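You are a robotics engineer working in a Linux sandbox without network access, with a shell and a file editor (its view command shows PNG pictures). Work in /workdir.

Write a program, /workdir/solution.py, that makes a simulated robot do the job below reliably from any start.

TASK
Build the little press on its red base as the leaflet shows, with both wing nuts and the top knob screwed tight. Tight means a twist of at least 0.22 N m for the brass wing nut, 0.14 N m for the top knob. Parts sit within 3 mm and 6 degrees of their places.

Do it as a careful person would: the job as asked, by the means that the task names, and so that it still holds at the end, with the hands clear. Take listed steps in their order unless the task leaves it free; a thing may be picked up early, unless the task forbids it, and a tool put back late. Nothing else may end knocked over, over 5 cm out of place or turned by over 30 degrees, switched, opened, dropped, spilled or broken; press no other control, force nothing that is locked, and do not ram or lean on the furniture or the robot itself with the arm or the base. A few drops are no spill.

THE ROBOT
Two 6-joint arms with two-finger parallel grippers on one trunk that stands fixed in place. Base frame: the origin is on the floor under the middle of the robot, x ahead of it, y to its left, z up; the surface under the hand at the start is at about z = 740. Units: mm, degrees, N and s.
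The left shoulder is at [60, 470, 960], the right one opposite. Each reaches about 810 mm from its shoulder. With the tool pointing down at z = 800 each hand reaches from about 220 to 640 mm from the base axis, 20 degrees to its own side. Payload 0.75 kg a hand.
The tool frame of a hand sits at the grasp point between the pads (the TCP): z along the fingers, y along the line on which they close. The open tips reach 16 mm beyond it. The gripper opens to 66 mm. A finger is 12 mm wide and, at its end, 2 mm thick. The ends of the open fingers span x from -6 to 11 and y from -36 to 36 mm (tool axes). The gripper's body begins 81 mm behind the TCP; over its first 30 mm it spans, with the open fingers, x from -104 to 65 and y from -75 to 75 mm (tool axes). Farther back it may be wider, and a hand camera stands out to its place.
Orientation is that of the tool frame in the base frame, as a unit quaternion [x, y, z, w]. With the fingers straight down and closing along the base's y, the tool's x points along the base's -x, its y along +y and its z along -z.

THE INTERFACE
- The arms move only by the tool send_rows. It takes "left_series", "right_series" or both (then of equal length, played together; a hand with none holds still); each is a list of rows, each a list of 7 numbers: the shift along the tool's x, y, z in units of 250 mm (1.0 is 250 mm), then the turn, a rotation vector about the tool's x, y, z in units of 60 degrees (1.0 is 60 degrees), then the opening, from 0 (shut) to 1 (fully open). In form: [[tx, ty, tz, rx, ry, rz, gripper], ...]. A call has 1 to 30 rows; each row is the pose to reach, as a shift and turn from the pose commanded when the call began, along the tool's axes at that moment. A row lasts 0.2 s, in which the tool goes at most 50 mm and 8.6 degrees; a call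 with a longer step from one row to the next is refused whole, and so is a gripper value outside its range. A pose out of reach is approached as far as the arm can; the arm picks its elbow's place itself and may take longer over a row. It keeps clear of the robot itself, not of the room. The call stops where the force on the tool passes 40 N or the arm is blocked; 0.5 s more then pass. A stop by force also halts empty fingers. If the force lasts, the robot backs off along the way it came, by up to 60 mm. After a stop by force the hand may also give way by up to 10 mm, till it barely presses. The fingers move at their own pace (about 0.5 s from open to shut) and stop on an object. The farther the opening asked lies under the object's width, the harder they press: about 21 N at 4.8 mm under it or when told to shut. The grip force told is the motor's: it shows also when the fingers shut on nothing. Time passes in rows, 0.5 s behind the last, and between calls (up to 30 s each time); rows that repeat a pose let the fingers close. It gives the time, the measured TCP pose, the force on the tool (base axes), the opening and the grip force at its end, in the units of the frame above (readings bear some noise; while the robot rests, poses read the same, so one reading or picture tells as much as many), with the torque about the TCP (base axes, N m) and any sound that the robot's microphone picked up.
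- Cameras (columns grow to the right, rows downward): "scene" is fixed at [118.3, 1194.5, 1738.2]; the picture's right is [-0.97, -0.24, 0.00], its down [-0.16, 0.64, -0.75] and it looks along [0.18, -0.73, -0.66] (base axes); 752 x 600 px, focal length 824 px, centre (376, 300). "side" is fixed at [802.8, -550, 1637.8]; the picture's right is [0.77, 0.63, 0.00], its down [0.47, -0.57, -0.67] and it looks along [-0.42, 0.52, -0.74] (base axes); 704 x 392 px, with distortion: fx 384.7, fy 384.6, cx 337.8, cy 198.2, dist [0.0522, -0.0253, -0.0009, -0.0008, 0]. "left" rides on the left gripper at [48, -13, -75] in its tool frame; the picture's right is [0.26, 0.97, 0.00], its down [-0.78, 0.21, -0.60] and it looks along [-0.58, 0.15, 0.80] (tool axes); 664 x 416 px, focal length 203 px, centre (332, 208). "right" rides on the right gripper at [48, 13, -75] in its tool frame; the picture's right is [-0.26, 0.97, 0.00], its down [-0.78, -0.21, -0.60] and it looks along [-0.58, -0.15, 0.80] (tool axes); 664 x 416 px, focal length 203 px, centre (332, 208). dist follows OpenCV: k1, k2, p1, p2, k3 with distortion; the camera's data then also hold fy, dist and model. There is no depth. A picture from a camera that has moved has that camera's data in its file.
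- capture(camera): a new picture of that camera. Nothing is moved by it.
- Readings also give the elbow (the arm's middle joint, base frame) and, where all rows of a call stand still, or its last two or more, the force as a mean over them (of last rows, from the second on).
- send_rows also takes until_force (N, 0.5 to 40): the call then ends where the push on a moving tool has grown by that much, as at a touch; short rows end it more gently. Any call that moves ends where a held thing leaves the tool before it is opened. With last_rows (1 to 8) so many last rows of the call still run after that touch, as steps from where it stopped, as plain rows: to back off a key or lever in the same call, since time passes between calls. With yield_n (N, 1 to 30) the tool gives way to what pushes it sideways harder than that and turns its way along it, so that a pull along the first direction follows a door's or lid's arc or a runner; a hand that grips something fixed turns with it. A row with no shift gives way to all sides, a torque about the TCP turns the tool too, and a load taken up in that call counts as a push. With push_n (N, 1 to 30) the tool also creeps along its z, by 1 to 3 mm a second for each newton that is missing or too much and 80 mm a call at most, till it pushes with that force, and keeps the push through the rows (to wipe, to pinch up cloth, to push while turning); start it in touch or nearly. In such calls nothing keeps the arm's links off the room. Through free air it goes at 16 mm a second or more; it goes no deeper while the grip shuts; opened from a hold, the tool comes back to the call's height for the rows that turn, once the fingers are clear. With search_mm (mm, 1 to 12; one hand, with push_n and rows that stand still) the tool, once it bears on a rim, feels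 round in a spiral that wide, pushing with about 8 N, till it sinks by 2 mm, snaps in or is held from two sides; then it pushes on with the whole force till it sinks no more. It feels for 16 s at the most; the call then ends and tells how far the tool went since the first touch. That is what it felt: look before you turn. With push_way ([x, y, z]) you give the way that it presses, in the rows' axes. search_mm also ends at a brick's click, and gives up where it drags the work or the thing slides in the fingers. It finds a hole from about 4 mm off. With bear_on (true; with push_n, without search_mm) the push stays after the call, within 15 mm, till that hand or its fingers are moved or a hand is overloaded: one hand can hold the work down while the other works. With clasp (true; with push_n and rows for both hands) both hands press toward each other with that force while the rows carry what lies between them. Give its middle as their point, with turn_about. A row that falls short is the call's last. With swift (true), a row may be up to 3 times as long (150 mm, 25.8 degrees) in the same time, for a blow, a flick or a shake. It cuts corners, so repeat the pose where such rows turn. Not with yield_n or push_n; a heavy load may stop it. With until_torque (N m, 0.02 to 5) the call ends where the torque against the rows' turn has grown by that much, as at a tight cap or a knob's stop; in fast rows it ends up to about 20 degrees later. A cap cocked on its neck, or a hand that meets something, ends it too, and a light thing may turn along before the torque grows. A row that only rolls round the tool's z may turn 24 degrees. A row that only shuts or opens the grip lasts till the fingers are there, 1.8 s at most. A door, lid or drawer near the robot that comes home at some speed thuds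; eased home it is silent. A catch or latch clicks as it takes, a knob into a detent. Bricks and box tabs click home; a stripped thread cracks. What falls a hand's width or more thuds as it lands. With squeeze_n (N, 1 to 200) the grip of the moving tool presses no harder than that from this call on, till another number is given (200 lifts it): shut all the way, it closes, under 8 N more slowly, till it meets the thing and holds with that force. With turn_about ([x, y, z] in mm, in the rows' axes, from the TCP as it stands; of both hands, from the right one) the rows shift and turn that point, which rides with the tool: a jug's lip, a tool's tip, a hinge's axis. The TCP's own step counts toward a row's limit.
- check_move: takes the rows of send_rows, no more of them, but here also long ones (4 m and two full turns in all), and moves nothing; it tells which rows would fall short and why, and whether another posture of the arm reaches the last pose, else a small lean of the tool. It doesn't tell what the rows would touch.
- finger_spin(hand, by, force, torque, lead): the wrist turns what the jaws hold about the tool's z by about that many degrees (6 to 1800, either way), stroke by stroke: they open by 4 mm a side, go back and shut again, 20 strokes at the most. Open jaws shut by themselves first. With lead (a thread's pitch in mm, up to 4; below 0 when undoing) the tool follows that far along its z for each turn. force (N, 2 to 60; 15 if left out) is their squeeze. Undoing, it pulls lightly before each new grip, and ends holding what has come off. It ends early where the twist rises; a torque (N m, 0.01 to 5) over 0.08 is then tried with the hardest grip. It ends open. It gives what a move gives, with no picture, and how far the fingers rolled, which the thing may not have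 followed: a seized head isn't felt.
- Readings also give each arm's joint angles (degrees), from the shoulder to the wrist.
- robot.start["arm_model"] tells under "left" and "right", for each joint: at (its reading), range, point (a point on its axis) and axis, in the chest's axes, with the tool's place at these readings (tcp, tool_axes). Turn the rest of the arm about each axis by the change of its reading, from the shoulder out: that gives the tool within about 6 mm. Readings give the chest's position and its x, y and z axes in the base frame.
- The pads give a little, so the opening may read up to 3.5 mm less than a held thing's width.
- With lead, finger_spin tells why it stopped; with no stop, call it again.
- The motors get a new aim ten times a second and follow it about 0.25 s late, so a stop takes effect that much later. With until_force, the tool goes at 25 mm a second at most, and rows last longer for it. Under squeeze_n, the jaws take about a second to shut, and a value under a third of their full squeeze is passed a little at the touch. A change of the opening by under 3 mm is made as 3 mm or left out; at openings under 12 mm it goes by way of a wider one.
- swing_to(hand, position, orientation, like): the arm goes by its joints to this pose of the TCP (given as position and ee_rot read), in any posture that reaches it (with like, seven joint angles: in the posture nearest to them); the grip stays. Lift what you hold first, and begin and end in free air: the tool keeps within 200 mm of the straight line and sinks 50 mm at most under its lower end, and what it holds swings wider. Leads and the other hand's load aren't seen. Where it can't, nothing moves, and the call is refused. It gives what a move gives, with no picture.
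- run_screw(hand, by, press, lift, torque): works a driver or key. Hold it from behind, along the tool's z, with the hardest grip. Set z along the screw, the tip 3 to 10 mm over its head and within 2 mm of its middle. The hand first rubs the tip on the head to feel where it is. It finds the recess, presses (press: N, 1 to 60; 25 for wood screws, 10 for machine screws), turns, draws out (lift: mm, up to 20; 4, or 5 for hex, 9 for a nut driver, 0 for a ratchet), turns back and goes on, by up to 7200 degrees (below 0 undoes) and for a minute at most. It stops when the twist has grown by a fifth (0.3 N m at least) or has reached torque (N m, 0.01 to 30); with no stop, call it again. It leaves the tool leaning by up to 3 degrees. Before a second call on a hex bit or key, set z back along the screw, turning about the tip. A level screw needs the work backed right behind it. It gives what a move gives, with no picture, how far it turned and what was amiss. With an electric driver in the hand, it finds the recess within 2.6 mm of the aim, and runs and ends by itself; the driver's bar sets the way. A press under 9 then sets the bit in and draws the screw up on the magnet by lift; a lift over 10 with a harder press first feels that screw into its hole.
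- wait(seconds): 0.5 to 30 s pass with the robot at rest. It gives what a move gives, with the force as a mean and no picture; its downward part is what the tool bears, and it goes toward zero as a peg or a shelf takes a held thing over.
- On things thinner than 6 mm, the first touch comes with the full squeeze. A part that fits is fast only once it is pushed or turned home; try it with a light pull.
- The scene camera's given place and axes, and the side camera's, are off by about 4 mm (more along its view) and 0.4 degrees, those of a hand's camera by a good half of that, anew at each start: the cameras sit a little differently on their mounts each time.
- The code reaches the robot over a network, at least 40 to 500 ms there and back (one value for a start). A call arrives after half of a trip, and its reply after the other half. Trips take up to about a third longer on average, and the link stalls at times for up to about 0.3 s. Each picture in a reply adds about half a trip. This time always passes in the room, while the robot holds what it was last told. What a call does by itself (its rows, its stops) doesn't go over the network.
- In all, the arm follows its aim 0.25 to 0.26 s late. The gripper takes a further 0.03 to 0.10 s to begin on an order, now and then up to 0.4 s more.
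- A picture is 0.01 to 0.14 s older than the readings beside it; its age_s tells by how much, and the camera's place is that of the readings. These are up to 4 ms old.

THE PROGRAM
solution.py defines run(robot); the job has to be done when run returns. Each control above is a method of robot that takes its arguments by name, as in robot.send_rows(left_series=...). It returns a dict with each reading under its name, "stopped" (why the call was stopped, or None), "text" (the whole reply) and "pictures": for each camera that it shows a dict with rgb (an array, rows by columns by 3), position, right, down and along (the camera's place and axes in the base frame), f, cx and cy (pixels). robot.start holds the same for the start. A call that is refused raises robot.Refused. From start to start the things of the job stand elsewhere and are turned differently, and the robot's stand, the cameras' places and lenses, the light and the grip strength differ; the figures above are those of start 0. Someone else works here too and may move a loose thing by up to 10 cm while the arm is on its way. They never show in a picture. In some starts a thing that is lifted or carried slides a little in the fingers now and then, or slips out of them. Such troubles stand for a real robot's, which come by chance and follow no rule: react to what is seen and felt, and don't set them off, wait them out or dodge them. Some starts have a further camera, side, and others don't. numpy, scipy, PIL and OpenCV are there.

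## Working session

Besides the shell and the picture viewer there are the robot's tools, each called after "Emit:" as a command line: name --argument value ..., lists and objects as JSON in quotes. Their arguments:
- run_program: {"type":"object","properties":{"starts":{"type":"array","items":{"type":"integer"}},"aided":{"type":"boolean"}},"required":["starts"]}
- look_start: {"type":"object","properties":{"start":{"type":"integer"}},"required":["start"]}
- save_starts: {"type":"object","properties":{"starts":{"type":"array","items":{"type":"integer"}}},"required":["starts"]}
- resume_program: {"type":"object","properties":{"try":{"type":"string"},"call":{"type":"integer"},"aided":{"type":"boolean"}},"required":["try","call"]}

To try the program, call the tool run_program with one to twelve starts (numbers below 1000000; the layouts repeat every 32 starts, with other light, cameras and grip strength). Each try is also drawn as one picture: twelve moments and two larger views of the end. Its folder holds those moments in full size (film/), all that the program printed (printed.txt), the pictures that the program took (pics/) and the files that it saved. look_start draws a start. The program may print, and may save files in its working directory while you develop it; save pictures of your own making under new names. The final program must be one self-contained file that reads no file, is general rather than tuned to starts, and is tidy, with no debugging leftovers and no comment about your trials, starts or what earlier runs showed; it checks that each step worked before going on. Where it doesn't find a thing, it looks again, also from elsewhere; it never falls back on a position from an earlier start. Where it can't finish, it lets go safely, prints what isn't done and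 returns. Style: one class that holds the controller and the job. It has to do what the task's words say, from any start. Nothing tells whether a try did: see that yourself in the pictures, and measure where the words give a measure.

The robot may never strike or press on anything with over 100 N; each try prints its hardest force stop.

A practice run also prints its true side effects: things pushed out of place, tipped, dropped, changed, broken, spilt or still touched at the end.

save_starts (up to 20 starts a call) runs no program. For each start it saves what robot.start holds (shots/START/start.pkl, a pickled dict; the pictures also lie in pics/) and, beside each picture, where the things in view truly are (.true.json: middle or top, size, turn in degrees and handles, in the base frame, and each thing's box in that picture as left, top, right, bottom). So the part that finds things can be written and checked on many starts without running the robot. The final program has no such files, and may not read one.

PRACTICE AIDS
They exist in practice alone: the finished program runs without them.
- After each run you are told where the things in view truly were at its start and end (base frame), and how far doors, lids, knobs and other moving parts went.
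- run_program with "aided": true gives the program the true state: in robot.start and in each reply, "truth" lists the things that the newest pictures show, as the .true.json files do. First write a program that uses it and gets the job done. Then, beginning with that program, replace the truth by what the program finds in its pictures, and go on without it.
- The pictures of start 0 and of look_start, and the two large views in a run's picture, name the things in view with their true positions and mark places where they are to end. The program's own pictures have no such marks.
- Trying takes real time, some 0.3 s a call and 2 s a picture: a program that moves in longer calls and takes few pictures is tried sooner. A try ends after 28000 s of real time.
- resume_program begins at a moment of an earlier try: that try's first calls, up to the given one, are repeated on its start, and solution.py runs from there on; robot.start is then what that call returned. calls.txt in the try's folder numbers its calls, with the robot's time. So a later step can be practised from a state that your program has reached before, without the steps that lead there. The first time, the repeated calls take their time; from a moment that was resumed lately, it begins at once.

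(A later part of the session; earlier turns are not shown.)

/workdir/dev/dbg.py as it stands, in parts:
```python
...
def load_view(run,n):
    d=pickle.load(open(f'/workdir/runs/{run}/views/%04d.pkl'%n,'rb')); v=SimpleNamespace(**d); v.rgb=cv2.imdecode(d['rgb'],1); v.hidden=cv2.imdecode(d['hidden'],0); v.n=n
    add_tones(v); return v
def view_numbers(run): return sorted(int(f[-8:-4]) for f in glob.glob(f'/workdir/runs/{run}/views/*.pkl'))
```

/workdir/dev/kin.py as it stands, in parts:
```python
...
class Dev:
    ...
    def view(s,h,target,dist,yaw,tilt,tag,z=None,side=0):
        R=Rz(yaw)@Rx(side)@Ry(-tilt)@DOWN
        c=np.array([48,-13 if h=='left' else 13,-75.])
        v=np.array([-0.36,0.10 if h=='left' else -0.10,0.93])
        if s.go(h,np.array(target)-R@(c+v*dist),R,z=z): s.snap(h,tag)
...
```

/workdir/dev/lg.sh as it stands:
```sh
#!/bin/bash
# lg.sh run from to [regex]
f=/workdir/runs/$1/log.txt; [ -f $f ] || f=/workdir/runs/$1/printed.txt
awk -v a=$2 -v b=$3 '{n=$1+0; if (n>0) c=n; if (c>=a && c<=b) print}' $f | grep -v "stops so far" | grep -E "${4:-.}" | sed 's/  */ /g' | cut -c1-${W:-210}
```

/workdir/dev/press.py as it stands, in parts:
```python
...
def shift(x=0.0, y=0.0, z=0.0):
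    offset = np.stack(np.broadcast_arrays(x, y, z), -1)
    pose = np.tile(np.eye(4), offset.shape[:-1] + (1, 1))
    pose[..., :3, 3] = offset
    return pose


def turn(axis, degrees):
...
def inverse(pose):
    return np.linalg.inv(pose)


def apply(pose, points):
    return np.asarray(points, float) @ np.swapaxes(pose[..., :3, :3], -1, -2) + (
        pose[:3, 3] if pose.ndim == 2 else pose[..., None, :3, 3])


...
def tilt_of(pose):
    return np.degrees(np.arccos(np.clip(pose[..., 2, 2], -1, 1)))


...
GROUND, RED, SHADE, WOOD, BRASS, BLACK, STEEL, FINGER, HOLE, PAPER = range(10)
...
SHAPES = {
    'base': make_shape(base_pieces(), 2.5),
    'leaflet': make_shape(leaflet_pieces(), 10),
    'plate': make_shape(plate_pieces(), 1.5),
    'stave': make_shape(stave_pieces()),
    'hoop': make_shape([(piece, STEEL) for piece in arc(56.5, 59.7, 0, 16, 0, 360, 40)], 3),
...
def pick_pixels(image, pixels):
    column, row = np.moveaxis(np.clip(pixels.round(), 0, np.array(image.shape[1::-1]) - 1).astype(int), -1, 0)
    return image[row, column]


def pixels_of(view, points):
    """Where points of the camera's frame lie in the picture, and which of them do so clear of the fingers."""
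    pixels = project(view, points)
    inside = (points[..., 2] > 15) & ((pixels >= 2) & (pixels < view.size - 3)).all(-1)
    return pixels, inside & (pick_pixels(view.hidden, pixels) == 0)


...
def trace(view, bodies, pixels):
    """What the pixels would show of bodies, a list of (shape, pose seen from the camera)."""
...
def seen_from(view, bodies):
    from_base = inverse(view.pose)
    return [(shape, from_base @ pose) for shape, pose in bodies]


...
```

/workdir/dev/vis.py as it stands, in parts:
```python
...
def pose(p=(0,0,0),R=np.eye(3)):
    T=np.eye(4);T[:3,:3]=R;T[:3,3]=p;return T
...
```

```bash
cd /workdir; for r in 18 2 7; do echo == $r; grep -n "driver" runs/024_start$r/log.txt | tail -3 | cut -c1-60; done; n=$(grep "driver" runs/024_start18/log.txt | sed -n 3p | cut -d' ' -f1); W=170 dev/lg.sh 024_start18 $n $((n+75)) | head -70
```

```text
== 18
382:511 790s   driver right lean 0.0
496:642 994s   driver right lean 14.0
523:688 1094s   driver right lean 14.0
== 2
494:710 1274s   driver right lean 0.0
610:847 1505s   driver right lean 14.0
641:893 1613s   driver right lean 14.0
== 7
511:682 1128s   driver left lean 14.0
539:730 1240s   driver left lean 14.0
571:780 1359s   driver left lean 14.0
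642 994s base error [-0.4 -0. -0.1 0. -0. -0. ]
642 994s seat knob True q0.58 w94 [-0.3 1.1 -1.1 -0.1 0.3 1.1] true [461 1 939] y91 t0 z[928 950]
642 994s ADVANCE knob
642 994s > screw_down 
642 994s driver right lean 14.0
644 1000s base error [ 0.3 -0.4 -0.2 0. -0. 0. ]
644 1000s seat knob True q0.49 w79 [-0.5 -1. 4.9 0.2 -0.1 0.2] true [461 1 939] y91 t0 z[928 950]
644 1000s base error [ 0.3 -0.4 -0.2 0. -0. 0. ]
650 1009s settle (-0.6 -1.6 -5.3|4) S(-0.6 0.6 6.5) (-0.3 0.1 2.5|3) (0.0 0.4 2.2|4) (-0.1 0.2 0.4|3) [-0. 0.3 -0.2] elbow 33
652 1011s roll -90.0 -> -90.0 twist -0.03 gap 40.1 F [10 12 4] off [0.9 0.5 3.2] [461 1 939] y91 t0 z[928 950]
653 1012s gap 0 -> 27.9 force 7.5
654 1015s roll 90.0 -> 89.7 twist -0.01 gap 27.9 F [0 1 1] off [-0.3 1. 6.2] [461 1 939] y-84 t0 z[928 950]
655 1019s roll -90.0 -> -89.7 twist -0.05 gap 39.9 F [2 2 1] off [ 0.1 0.5 -1.5] [461 1 939] y-84 t0 z[928 950]
656 1021s gap 0 -> 26.0 force 8.2
657 1024s roll 90.0 -> 90.0 twist 0.05 gap 25.3 F [20 26 4] off [-0.4 4. -4.4] [461 1 938] y105 t0 z[927 949]
658 1027s roll -90.0 -> -89.4 twist -0.06 gap 40.3 F [10 13 4] off [ 0.1 -1.4 2.5] [461 1 938] y105 t0 z[927 949]
659 1029s gap 0 -> 27.7 force 8.7
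660 1032s roll 90.0 -> 90.0 twist 0.07 gap 27.6 F [4 7 0] off [-2.7 3.2 2.6] [461 1 938] y-66 t0 z[927 949]
661 1035s roll -90.0 -> -89.6 twist -0.01 gap 39.5 F [12 16 3] off [ 1.8 -4.4 -2.3] [461 1 938] y-63 t0 z[927 949]
662 1037s gap 0 -> 26.8 force 7.7
663 1040s roll 90.0 -> 89.6 twist 0.17 gap 19.4 F [-2 3 -2] off [-11.3 10.1 2.5] [461 1 937] y160 t0 z[926 948]
664 1044s roll -90.0 -> -89.5 twist -0.02 gap 39.7 F [6 9 0] off [ 4.8 -8.4 -7.5] [461 1 937] y-116 t0 z[926 948]
665 1048s gap 0 -> 0.0 force 2.2
665 1048s !! screw_down the grip missed
665 1048s > withdraw 
666 1049s gap 10.0 -> 10.1 force 0.2
668 1056s > take_stock 
688 1094s SURVEY 0 [670, 672, 674, 676, 679, 681, 683, 685, 687, 688]
688 1094s stock cpu 4 12 parts; leaflet [741.6 -5.4 742.3 y1 t0]
688 1094s ADVANCE knob
688 1094s > screw_down 
688 1094s driver right lean 14.0
690 1103s base error [ 0.5 -0. -0. 0. 0. -0. ]
690 1103s seat knob True q0.49 w80 [-0.1 -1.1 3. 0.2 -0. 1.8] true [461 1 937] y168 t0 z[926 948]
690 1103s base error [ 0.5 -0. -0. 0. 0. -0. ]
696 1113s settle (-3.3 -1.6 1.4|0) (-0.8 0.8 -1.9|5) S(-0.4 -0.9 9.0) (0.6 -0.3 4.4|0) (-0.0 -0.8 -0.2|4) [ 0.2 -0.2 -0.1] elbow 32
698 1115s roll -90.0 -> -90.1 twist 0.03 gap 39.7 F [ -9 -12 -5] off [ 0.2 -0.2 5.9] [461 1 937] y168 t0 z[926 948]
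699 1116s gap 0 -> 27.7 force 8.3
700 1119s roll 90.0 -> 89.3 twist 0.08 gap 27.6 F [-2 -2 4] off [ 0.5 -1.5 9.4] [461 1 937] y-5 t0 z[926 948]
701 1123s roll -90.0 -> -89.0 twist -0.06 gap 39.5 F [12 13 3] off [0.3 0.7 1.4] [461 1 937] y-6 t0 z[926 948]
702 1124s gap 0 -> 27.7 force 7.9
703 1127s roll 90.0 -> 90.1 twist 0.10 gap 27.7 F [-15 -19 -5] off [-0.9 1.1 1.9] [461 1 936] y175 t0 z[925 947]
704 1130s roll -90.0 -> -89.2 twist -0.05 gap 39.7 F [14 18 3] off [-0.2 -0.7 -3.7] [461 1 936] y175 t0 z[925 947]
705 1132s gap 0 -> 26.0 force 7.6
706 1135s roll 90.0 -> 90.0 twist 0.13 gap 32.9 F [-12 -16 -12] off [-0.6 -1.4 -7.6] [461 1 936] y-13 t0 z[925 947]
707 1139s roll -90.0 -> -89.0 twist 0.03 gap 39.7 F [ 1 2 -3] off [ 0.5 0.7 -1.6] [461 1 936] y-13 t0 z[925 947]
708 1140s gap 0 -> 27.4 force 7.6
709 1143s roll 90.0 -> 90.3 twist 0.00 gap 26.6 F [10 13 1] off [-0.3 1.8 -2.9] [461 1 935] y171 t0 z[924 946]
710 1146s roll -90.0 -> -89.1 twist 0.02 gap 39.5 F [ 2 2 -1] off [ 0.7 -0.2 5.4] [461 1 935] y171 t0 z[924 946]
711 1148s gap 0 -> 27.6 force 6.5
712 1151s roll 90.0 -> 89.9 twist 0.02 gap 27.0 F [0 0 1] off [ 0.4 -1.6 9.1] [461 1 935] y-4 t0 z[924 946]
713 1154s roll -90.0 -> -89.3 twist -0.03 gap 39.9 F [14 18 4] off [ 0.1 0. -1. ] [461 1 935] y-4 t0 z[924 946]
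714 1156s gap 0 -> 27.7 force 7.8
715 1159s roll 90.0 -> 89.7 twist 0.08 gap 27.9 F [3 3 4] off [ 0.4 -0.7 4. ] [461 1 934] y-179 t0 z[923 945]
716 1162s roll -90.0 -> -89.2 twist 0.02 gap 39.9 F [-4 -6 -4] off [-0.7 1.2 -4.4] [461 1 934] y-179 t0 z[923 945]
717 1164s gap 0 -> 26.0 force 8.8
```

```bash
cd /workdir; cat dev/dbg.py dev/show.py; for r in 2 3 12; do echo == $r; W=150 dev/lg.sh 024_start$r 0 2000 "(fit|new) stave.*(t[5-9][0-9]|t1[0-9][0-9])" | head -20; done
```

```text
import pickle, glob, time, json
import press
from press import *
from common import load, truth, sheet, gam, plot
np.set_printoptions(suppress=True,linewidth=200,precision=2)
def logs(*names): return [r for n in names for r in pickle.load(open(f'/workdir/runs/{n}/log.pkl','rb'))]
def campose(p): return from_axes(p['position'],[p[a] for a in('right','down','along')])
def nominal_mount(h):
    s=1 if h=='left' else -1
    return from_axes([47.6,-12.5*s,-75],np.array([[.2563*s,-.7756,-.5769],[.9666,.2056*s,.153*s],[0,-.5968,.8024]]).T)
def overlay(view,items,others=(),scale=3,crop=None,pad=12,g=.7,text=None):
    B=inverse(view.pose); items=[(s,B@T) for s,T in items]; others=[(s,B@T) for s,T in others]
    pts=[expected_edges(view,sh,T,[o for o in items if o[1] is not T]+others,most=4000).pixels for sh,T in items]; u=np.vstack(pts) if pts else np.zeros((0,2))
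    if crop is None: crop=np.r_[np.maximum(u.min(0)-pad,0),np.minimum(u.max(0)+pad,view.size)].astype(int) if len(u) else (0,0,*view.size)
    crop=np.array(crop)
    im=gam(view.rgb[crop[1]:crop[3],crop[0]:crop[2]],g)
    if scale>20: scale=scale/max(im.shape[:2])
    im=cv2.resize(im,None,fx=scale,fy=scale,interpolation=cv2.INTER_CUBIC)
    for k,p in enumerate(pts):
        for q in (p-crop[:2]+.5)*scale-.5: cv2.circle(im,(int(q[0]*4),int(q[1]*4)),4,[(0,255,0),(0,255,255),(0,90,255),(255,0,255)][k%4],-1,cv2.LINE_AA,2)
    if text: cv2.putText(im,text,(4,14),0,.5,(255,255,255),3); cv2.putText(im,text,(4,14),0,.5,(0,0,200),1)
    return im
NAMES={'drain plate':'plate','stave panel':'stave','press hoop':'hoop','press beam':'beam','hand wheel':'wheel','brass wing nut':'nut','top knob':'knob','leaflet':'leaflet'}
def true_pose(t):
    c=np.array(t['centre'],float); R=turn(Z,t['yaw']); k=NAMES[t['name']]
    if k=='nut':
        R=R@turn(X,t['tilt']); return shift(*c)@R@shift(z=-11.5)
    return shift(*c)@R@shift(z=-t['size'][2]/2 if t['tilt'] or t['foot_top_z'][0]!=740 else 740-c[2])
def load_view(run,n):
    d=pickle.load(open(f'/workdir/runs/{run}/views/%04d.pkl'%n,'rb')); v=SimpleNamespace(**d); v.rgb=cv2.imdecode(d['rgb'],1); v.hidden=cv2.imdecode(d['hidden'],0); v.n=n
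    add_tones(v); return v
def view_numbers(run): return sorted(int(f[-8:-4]) for f in glob.glob(f'/workdir/runs/{run}/views/*.pkl'))
from dbg import *
import sys
# show.py run n1 n2 ... [raw] [full] [cols=3] [size=600]
run=sys.argv[1]; opt=dict(a.split('=') if '=' in a else (a,1) for a in sys.argv[2:] if not a[0].isdigit()); N=view_numbers(run); ns=[]
for a in sys.argv[2:]:
    if a[0].isdigit(): lo,hi=(a.split('-')*2)[:2]; ns+=[n for n in N if int(lo)<=n<=int(hi)]
ims=[]
for n in ns:
    v=load_view(run,n); items=[(SHAPES[f[0]],f[2]) for f in v.fits if f[0] in SHAPES]
    if 'guess' in opt: items=[(SHAPES[f[0]],f[1]) for f in v.fits if f[0] in SHAPES]
    others=[(SHAPES[k],T) for k,T in v.bodies if not any(k==f[0] and np.linalg.norm(T[:3,3]-f[2][:3,3])<15 for f in v.fits)]
    if 'all' in opt: items+=others; others=[]
    crop=(0,0,*v.size) if 'full' in opt else (tuple(map(int,opt['crop'].split(','))) if 'crop' in opt else None)
    if 'raw' in opt and crop is None and items:
        u=np.vstack([expected_edges(v,sh,inverse(v.pose)@T,[]).pixels for sh,T in items]); crop=np.r_[np.maximum(u.min(0)-12,0),np.minimum(u.max(0)+12,v.size)].astype(int) if len(u) else None
    ims.append(overlay(v,[] if 'raw' in opt else items,others,int(opt.get('size',600)),crop,text='%d '%n+' '.join('%s %.2f'%(f[0],f[3]) for f in v.fits)))
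sheet(ims,int(opt.get('cols',3)),opt.get('out','a')+'.png')
== 2
147 328s new stave [330.7 421.4 748.2 y87 t88] true [309 462 749] y121 t86 z[737 761]
268 522s new stave [535.0 -135.5 748.2 y100 t88] true [558 -90 749] y61 t86 z[737 761]
270 537s fit stave q0.38 w244 [327.1 421.8 747.5 y85 t89] moved [0.7 2.9 2.2 1.1 0.6 0.4] true [309 462 749] y121 t86 z[737 761]
272 539s fit stave q0.36 w218 [326.2 420.9 747.3 y106 t89] moved [ 0.2 1.2 -0.3 0.6 0. 0.6] true [309 462 749] y121 t86 z[737 761]
279 546s fit stave q0.54 w150 [328.7 420.4 761.1 y124 t87] moved [ 3.9 -1. -1.6 -0.9 -2.1 0.4] true [311 461 767] y123 t87 z[755 778]
324 619s fit stave q0.30 w191 [534.8 -134.3 749.0 y93 t87] moved [-0.8 0.8 1.1 0. -0.7 0. ] true [558 -90 749] y61 t86 z[737 761]
326 622s fit stave q0.37 w208 [535.0 -133.4 747.9 y92 t88] moved [ 0.5 -0. -0.2 -0.3 0.5 0.2] true [558 -90 749] y61 t86 z[737 761]
333 628s fit stave q0.39 w198 [532.9 -132.7 758.1 y76 t88] moved [ 3.4 1. 3. 0.8 -0.8 -0.8] true [555 -91 762] y81 t87 z[750 774]
336 638s fit stave q0.45 w193 [421.2 -203.3 775.5 y-29 t91] moved [-0.9 0.6 -0.4 0.5 0.5 0.1] true [ 391 -172 777] y173 t89 z[767 787]
345 647s fit stave q0.32 w291 [423.5 -198.4 748.5 y-59 t90] moved [-0.3 -2.5 -1.3 -0.9 0.4 0.2] true [ 394 -168 749] y145 t86 z[737 761]
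347 653s fit stave q0.23 w286 [424.3 -198.8 748.9 y177 t89] moved [ 0.2 0.1 1. -0.2 -0.2 0.1] true [ 394 -168 749] y145 t86 z[737 761]
349 656s fit stave q0.29 w303 [420.9 -196.3 748.4 y141 t82] moved [-0.3 0. 0.4 -0.1 -0. 0.1] true [ 394 -168 749] y145 t86 z[737 761]
371 705s new stave [425.5 -193.8 748.0 y103 t89] true [ 394 -168 749] y145 t86 z[737 761]
373 727s fit stave q0.20 w324 [422.4 -195.8 748.0 y103 t88] moved [-0. 3.4 1.5 1.5 -0.1 -0.1] true [ 394 -168 749] y145 t86 z[737 761]
395 775s new stave [359.3 -150.9 748.3 y124 t94] true [ 394 -168 749] y145 t86 z[737 761]
397 797s fit stave q0.43 w218 [358.9 -151.3 748.0 y130 t93] moved [ 0.2 -0.5 -0.1 0.5 -0.2 -0.5] true [ 394 -168 749] y145 t86 z[737 761]
399 800s fit stave q0.42 w205 [358.3 -151.3 748.2 y136 t93] moved [-0.1 -0.3 -0.5 0.4 0.1 -0.4] true [ 394 -168 749] y145 t86 z[737 761]
409 809s fit stave q0.39 w113 [356.5 -151.7 764.2 y146 t93] moved [ 0.6 0.4 -0.8 0.3 -0.7 -0.4] true [ 392 -169 766] y153 t86 z[754 779]
412 822s fit stave q0.56 w120 [551.1 -157.5 763.5 y72 t1] moved [-1.3 -0.4 -0.3 -0.3 1.1 -0.3] true [ 551 -152 805] y72 t179 z[765 845]
422 832s fit stave q0.45 w190 [550.4 -155.9 740.1 y71 t1] moved [-0.6 -1.6 0.1 0.1 -0.6 -0.7] true [ 550 -151 780] y72 t180 z[740 820]
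== 3
327 618s fit stave q0.24 w207 [379.7 55.8 739.9 y151 t0] moved [-0.2 0.1 -0.1 0.2 -0.1 1.2] true [346 79 750] y154 t87 z[738 761]
329 626s fit stave q0.20 w267 [325.4 79.1 748.3 y128 t92] moved [ 0. 2.2 -0.2 2. -0.2 0.1] true [346 79 749] y154 t86 z[737 761]
331 630s fit stave q0.50 w293 [311.5 92.1 748.1 y114 t91] moved [-0.3 -0.1 0.9 0.3 0.4 -0.1] true [346 79 749] y154 t86 z[737 761]
333 632s fit stave q0.52 w301 [310.7 92.8 747.4 y109 t91] moved [ 0.6 0.2 -1. -0. -0. 0.1] true [346 79 749] y154 t86 z[737 761]
344 644s fit stave q0.45 w263 [309.3 93.0 764.6 y122 t91] moved [ 1. -0.4 0.9 -0.3 0.1 0. ] true [346 80 767] y143 t86 z[755 779]
347 655s fit stave q0.46 w265 [433.9 190.1 772.3 y-111 t90] moved [ 0.2 -0.3 -0.1 -0.3 -0. -0.2] true [399 170 776] y32 t88 z[765 787]
357 665s fit stave q0.51 w298 [432.4 188.5 747.7 y16 t91] moved [ 0.5 -0.3 0.8 0. 0.8 0.3] true [398 170 749] y36 t86 z[737 761]
360 678s fit stave q0.51 w173 [430.4 187.9 748.2 y25 t94] moved [ 0.2 -0.9 1.2 0.4 1.6 -1.1] true [398 170 749] y36 t86 z[737 761]
362 681s fit stave q0.50 w168 [431.1 188.4 748.1 y33 t94] moved [ 0.2 0. -0.8 -0.1 0.3 -0.4] true [398 170 749] y36 t86 z[737 761]
374 694s fit stave q0.56 w81 [431.4 187.1 763.6 y40 t94] moved [-1.2 0.3 -0.8 0.3 0.4 -0.7] true [398 169 764] y40 t87 z[752 776]
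377 705s fit stave q0.58 w79 [384.0 -172.5 765.5 y72 t1] moved [ 0.3 -0. 0.2 0. -0.2 -0. ] true [ 383 -171 806] y72 t179 z[766 846]
386 715s fit stave q0.46 w162 [382.0 -174.0 739.9 y72 t1] moved [-0.3 -0.9 -0.1 0.3 0.5 -0.5] true [ 381 -171 780] y72 t180 z[740 820]
388 721s fit stave q0.50 w126 [381.5 -174.5 739.5 y72 t1] moved [-0.6 0.3 -0.4 -0.3 0.4 0. ] true [ 381 -171 780] y72 t180 z[740 820]
390 724s fit stave q0.45 w137 [381.5 -174.6 739.4 y72 t1] moved [-0.1 -0.1 -0.1 -0.2 -0. 0.2] true [ 381 -171 780] y72 t180 z[740 820]
396 730s fit stave q0.42 w110 [382.2 -175.5 756.0 y72 t1] moved [ 1. -0.9 0.2 -0.3 -0.8 -0. ] true [ 382 -172 797] y72 t180 z[757 837]
398 737s fit stave q0.50 w116 [418.2 -25.1 786.6 y144 t1] moved [ 0.8 0.8 0.3 0.5 -0.6 -0. ] true [420 -20 827] y144 t179 z[787 867]
400 740s fit stave q0.47 w117 [420.6 -28.3 770.7 y144 t0] moved [ 0.1 -0. 0. -0.1 -0.1 -0.1] true [422 -24 811] y144 t179 z[771 852]
== 12
337 518s new stave [420.7 211.6 748.2 y-36 t91] true [395 183 750] y-51 t90 z[739 760]
```

```bash
cd /workdir/dev; cat > t60.py <<'E'
from dbg import *
import sys
END_FOR_END=shift(z=80)@turn(X,180)
def lead(view,pose,others):
    shape=SHAPES['stave']
    pixels,seen=pixels_of(view,apply(inverse(view.pose)@pose,shape.corners))
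    if not seen.any(): return 0,0,0
    lo,hi=pixels[seen].min(0),pixels[seen].max(0)
    pixels=np.mgrid[lo[0]:hi[0]:50j,lo[1]:hi[1]:50j].reshape(2,-1).T
    pixels=pixels[pick_pixels(view.hidden,pixels)==0]
    hits=[trace(view,seen_from(view,[(shape,p),*others]),pixels) for p in (pose,pose@END_FOR_END)]
    dark=[(h.paint==BLACK)&(h.body==0) for h in hits]
    light=[(h.body<=0)&(h.paint!=BLACK) for h in hits]
    a,b=dark[0]&light[1],dark[1]&light[0]
    if min(a.sum(),b.sum())<3: return 0,a.sum(),b.sum()
    g=np.log(pick_pixels(view.rgb,pixels)[:,0]/view.white[0]+.05)
    return g[b].mean()-g[a].mean(),a.sum(),b.sum()
for run,a,b in [('024_start2',147,460),('024_start3',300,410),('024_start12',300,400),('024_start0',60,130)]:
    for n in view_numbers(run):
        if a<=n<=b:
            v=load_view(run,n)
            for f in v.fits:
                if f[0]=='stave' and f[3]>.15:
                    others=[(SHAPES[k],T) for k,T in v.bodies if not (k=='stave' and np.linalg.norm(T[:3,3]-f[2][:3,3])<15)]
                    eye=apply(inverse(f[2]),v.pose[:3,3])-(0,0,40)
                    print(run[4:],n,'q%.2f t%d'%(f[3],tilt_of(f[2])),'xz %.2f'%f[2][2,0],'eye',eye.round(),'lead %.2f %d %d'%lead(v,f[2],others))
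E
python t60.py
```

```text
start2 149 q0.69 t0 xz -0.00 eye [ 10. -66. 166.] lead 1.36 74 94
start2 151 q0.65 t0 xz -0.00 eye [ 13. -62. 130.] lead 1.26 91 104
start2 158 q0.62 t0 xz 0.00 eye [ 12. -56. 104.] lead 1.40 82 110
start2 160 q0.71 t0 xz -0.00 eye [ 12. -57. 104.] lead 1.73 81 110
start2 169 q0.68 t0 xz -0.01 eye [ 12. -65. 149.] lead 1.57 82 93
start2 171 q0.74 t0 xz 0.01 eye [-54. 112. 134.] lead 1.24 32 26
start2 173 q0.63 t0 xz 0.01 eye [-50.  99. 103.] lead 1.56 46 39
start2 179 q0.73 t0 xz 0.01 eye [-44.  86.  81.] lead 1.57 51 41
start2 182 q0.70 t0 xz 0.01 eye [-44.  86.  81.] lead 1.36 47 28
start2 184 q0.67 t0 xz 0.00 eye [-44.  86.  81.] lead 1.30 48 3
start2 198 q0.70 t0 xz 0.00 eye [-53. 106. 121.] lead 0.00 10 0
start2 200 q0.71 t0 xz 0.00 eye [-23. -92. 144.] lead 1.30 63 50
start2 202 q0.72 t0 xz 0.00 eye [-23. -93. 104.] lead 1.38 67 58
start2 208 q0.75 t0 xz -0.00 eye [-24. -96.  77.] lead 1.55 52 60
start2 210 q0.65 t0 xz 0.01 eye [-24. -95.  77.] lead 0.94 27 28
start2 212 q0.65 t0 xz -0.00 eye [-24. -95.  77.] lead 1.37 44 10
start2 233 q0.66 t0 xz 0.00 eye [ -34. -116.  118.] lead 1.63 26 11
start2 236 q0.41 t1 xz 0.02 eye [-100.   12.  139.] lead 0.11 15 16
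start2 238 q0.42 t1 xz 0.03 eye [-90.  12. 108.] lead 0.18 13 14
start2 244 q0.42 t2 xz 0.04 eye [-78.  13.  87.] lead 0.60 15 13
start2 270 q0.38 t88 xz -1.00 eye [-102.   10.  142.] lead -0.18 19 14
start2 272 q0.36 t88 xz -1.00 eye [-73.  11. 112.] lead 0.12 8 9
start2 279 q0.54 t86 xz -1.00 eye [-48.  11. 114.] lead 0.09 7 9
start2 282 q0.61 t0 xz -0.00 eye [-48.  11. 114.] lead 0.17 8 8
start2 292 q0.58 t0 xz 0.01 eye [-85.   9. 139.] lead 0.66 10 11
start2 294 q0.74 t0 xz 0.00 eye [-12.  66. 162.] lead 1.03 43 31
start2 296 q0.73 t0 xz 0.00 eye [-14.  61. 128.] lead 1.30 46 26
start2 303 q0.76 t0 xz -0.00 eye [-12.  56. 104.] lead 1.84 59 29
start2 305 q0.67 t0 xz -0.01 eye [-12.  56. 103.] lead 1.70 25 6
start2 307 q0.67 t0 xz 0.00 eye [-12.  56. 103.] lead 1.44 14 6
start2 321 q0.61 t0 xz 0.01 eye [-11.  63. 145.] lead 0.56 4 12
start2 324 q0.30 t87 xz -1.00 eye [-123.   18.  -39.] lead 0.25 21 11
start2 326 q0.37 t88 xz -1.00 eye [-88.  14. -41.] lead 0.12 9 20
start2 333 q0.39 t88 xz -1.00 eye [-63.  12. -45.] lead 0.53 13 15
start2 336 q0.45 t90 xz -1.00 eye [-62.  11. -45.] lead 0.71 13 17
start2 345 q0.32 t90 xz -1.00 eye [-102.   12.  -65.] lead 0.36 10 19
start2 347 q0.23 t89 xz -1.00 eye [-152.   13.   54.] lead -0.06 19 16
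start2 349 q0.29 t82 xz -0.99 eye [-145.   14.   75.] lead 0.16 19 18
start2 373 q0.20 t88 xz -1.00 eye [-152.    9.   55.] lead 0.06 21 20
start2 397 q0.43 t93 xz -1.00 eye [-92. -10. 152.] lead 0.14 8 16
start2 399 q0.42 t93 xz -1.00 eye [-70. -12. 113.] lead -0.07 7 8
start2 409 q0.39 t92 xz -1.00 eye [-41. -12. 116.] lead -0.23 7 6
start2 412 q0.56 t1 xz -0.02 eye [-43. -12. 116.] lead 0.14 5 4
start2 422 q0.45 t0 xz 0.01 eye [-78. -15. 144.] lead -0.18 6 11
start2 424 q0.60 t0 xz 0.01 eye [ -8.  57. 175.] lead -0.19 58 27
start2 426 q0.59 t0 xz 0.00 eye [ -9.  62. 136.] lead -0.28 52 40
start2 432 q0.56 t0 xz 0.00 eye [ -8.  64. 113.] lead -0.40 25 69
start2 435 q0.46 t0 xz 0.00 eye [ -8.  64. 114.] lead -0.30 21 14
start2 437 q0.43 t0 xz 0.00 eye [ -8.  64. 114.] lead -0.52 23 13
start2 452 q0.47 t0 xz -0.00 eye [-10.  64. 161.] lead 0.00 2 10
start3 302 q0.66 t0 xz 0.00 eye [ -30. -103.  141.] lead 0.86 12 6
start3 304 q0.65 t0 xz -0.01 eye [  64. -116.   66.] lead 1.24 303 310
start3 306 q0.62 t0 xz -0.01 eye [ 52. -87.  51.] lead 1.13 336 374
start3 313 q0.40 t0 xz -0.01 eye [ 45. -70.  46.] lead 1.44 369 468
start3 315 q0.48 t0 xz -0.00 eye [ 45. -71.  46.] lead 1.57 363 468
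start3 327 q0.24 t0 xz 0.00 eye [  59. -107.   65.] lead 0.44 307 323
start3 329 q0.20 t91 xz -1.00 eye [-157.   17.   52.] lead 0.09 19 19
start3 331 q0.50 t90 xz -1.00 eye [-154.   13.   52.] lead -0.12 18 18
start3 333 q0.52 t90 xz -1.00 eye [-123.   13.   61.] lead -0.26 16 17
start3 344 q0.45 t91 xz -1.00 eye [-92.  13.  63.] lead -0.56 14 13
start3 347 q0.46 t89 xz -1.00 eye [-92.  12.  64.] lead -0.61 13 14
start3 357 q0.51 t90 xz -1.00 eye [-135.   14.   55.] lead 0.03 15 16
start3 360 q0.51 t93 xz -1.00 eye [-71. -14. 166.] lead -0.26 6 8
start3 362 q0.50 t93 xz -1.00 eye [-57. -15. 121.] lead 0.21 4 9
start3 374 q0.56 t93 xz -1.00 eye [-29. -14. 122.] lead 0.00 0 2
start3 377 q0.58 t0 xz 0.01 eye [-29. -14. 122.] lead 0.00 0 2
start3 386 q0.46 t0 xz -0.01 eye [-60. -12. 154.] lead -0.31 11 9
start3 388 q0.50 t0 xz -0.02 eye [ 13.  68. 167.] lead -0.66 81 96
start3 390 q0.45 t0 xz -0.02 eye [ 14.  63. 132.] lead -0.90 95 104
start3 396 q0.42 t0 xz -0.01 eye [ 14.  58. 107.] lead -1.29 92 117
start3 398 q0.50 t0 xz 0.01 eye [ 15.  59. 106.] lead -1.43 97 97
start3 400 q0.47 t0 xz -0.00 eye [ 15.  59. 106.] lead -1.35 95 94
start12 308 q0.22 t0 xz -0.00 eye [ 12. -59. 104.] lead 0.03 92 112
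start12 339 q0.45 t0 xz 0.00 eye [ 22.  70. 152.] lead 0.53 131 128
start12 341 q0.41 t0 xz 0.00 eye [ 17.  59. 117.] lead 0.51 130 139
start12 348 q0.52 t0 xz -0.00 eye [12. 51. 93.] lead 1.10 123 137
start12 350 q0.58 t0 xz 0.01 eye [12. 51. 92.] lead 1.33 125 139
start12 358 q0.56 t0 xz -0.00 eye [ 18.  68. 134.] lead 1.21 129 138
start12 360 q0.56 t0 xz -0.00 eye [ -9. -63. 175.] lead 0.70 57 34
start12 362 q0.59 t0 xz -0.00 eye [-11. -64. 138.] lead 0.60 54 32
start12 368 q0.54 t0 xz -0.01 eye [-10. -66. 112.] lead 0.79 21 63
start12 370 q0.60 t0 xz 0.00 eye [-10. -66. 112.] lead 1.02 17 16
start12 372 q0.58 t0 xz 0.01 eye [-10. -67. 112.] lead 0.82 20 19
start12 388 q0.53 t0 xz -0.00 eye [-10. -65. 157.] lead 0.76 3 13
start0 80 q0.69 t0 xz 0.00 eye [ -31. -124.  141.] lead 0.85 64 55
start0 82 q0.71 t0 xz 0.01 eye [ -25. -110.  108.] lead 1.07 73 72
start0 88 q0.69 t1 xz -0.00 eye [-22. -97.  86.] lead 1.24 62 70
start0 91 q0.60 t0 xz -0.01 eye [-22. -97.  86.] lead 1.08 60 26
start0 93 q0.56 t0 xz -0.01 eye [-23. -97.  86.] lead 1.07 60 23
start0 107 q0.57 t0 xz 0.00 eye [ -29. -119.  127.] lead 0.92 38 20
start0 109 q0.61 t0 xz 0.00 eye [-13.  63. 169.] lead 0.65 49 22
start0 111 q0.63 t0 xz 0.00 eye [-11.  59. 134.] lead 1.10 44 27
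start0 117 q0.60 t0 xz 0.01 eye [-12.  57. 111.] lead 1.70 70 34
start0 120 q0.58 t0 xz -0.01 eye [-12.  56. 112.] lead 0.71 27 10
start0 122 q0.61 t0 xz 0.00 eye [-12.  56. 112.] lead 0.42 16 8
```

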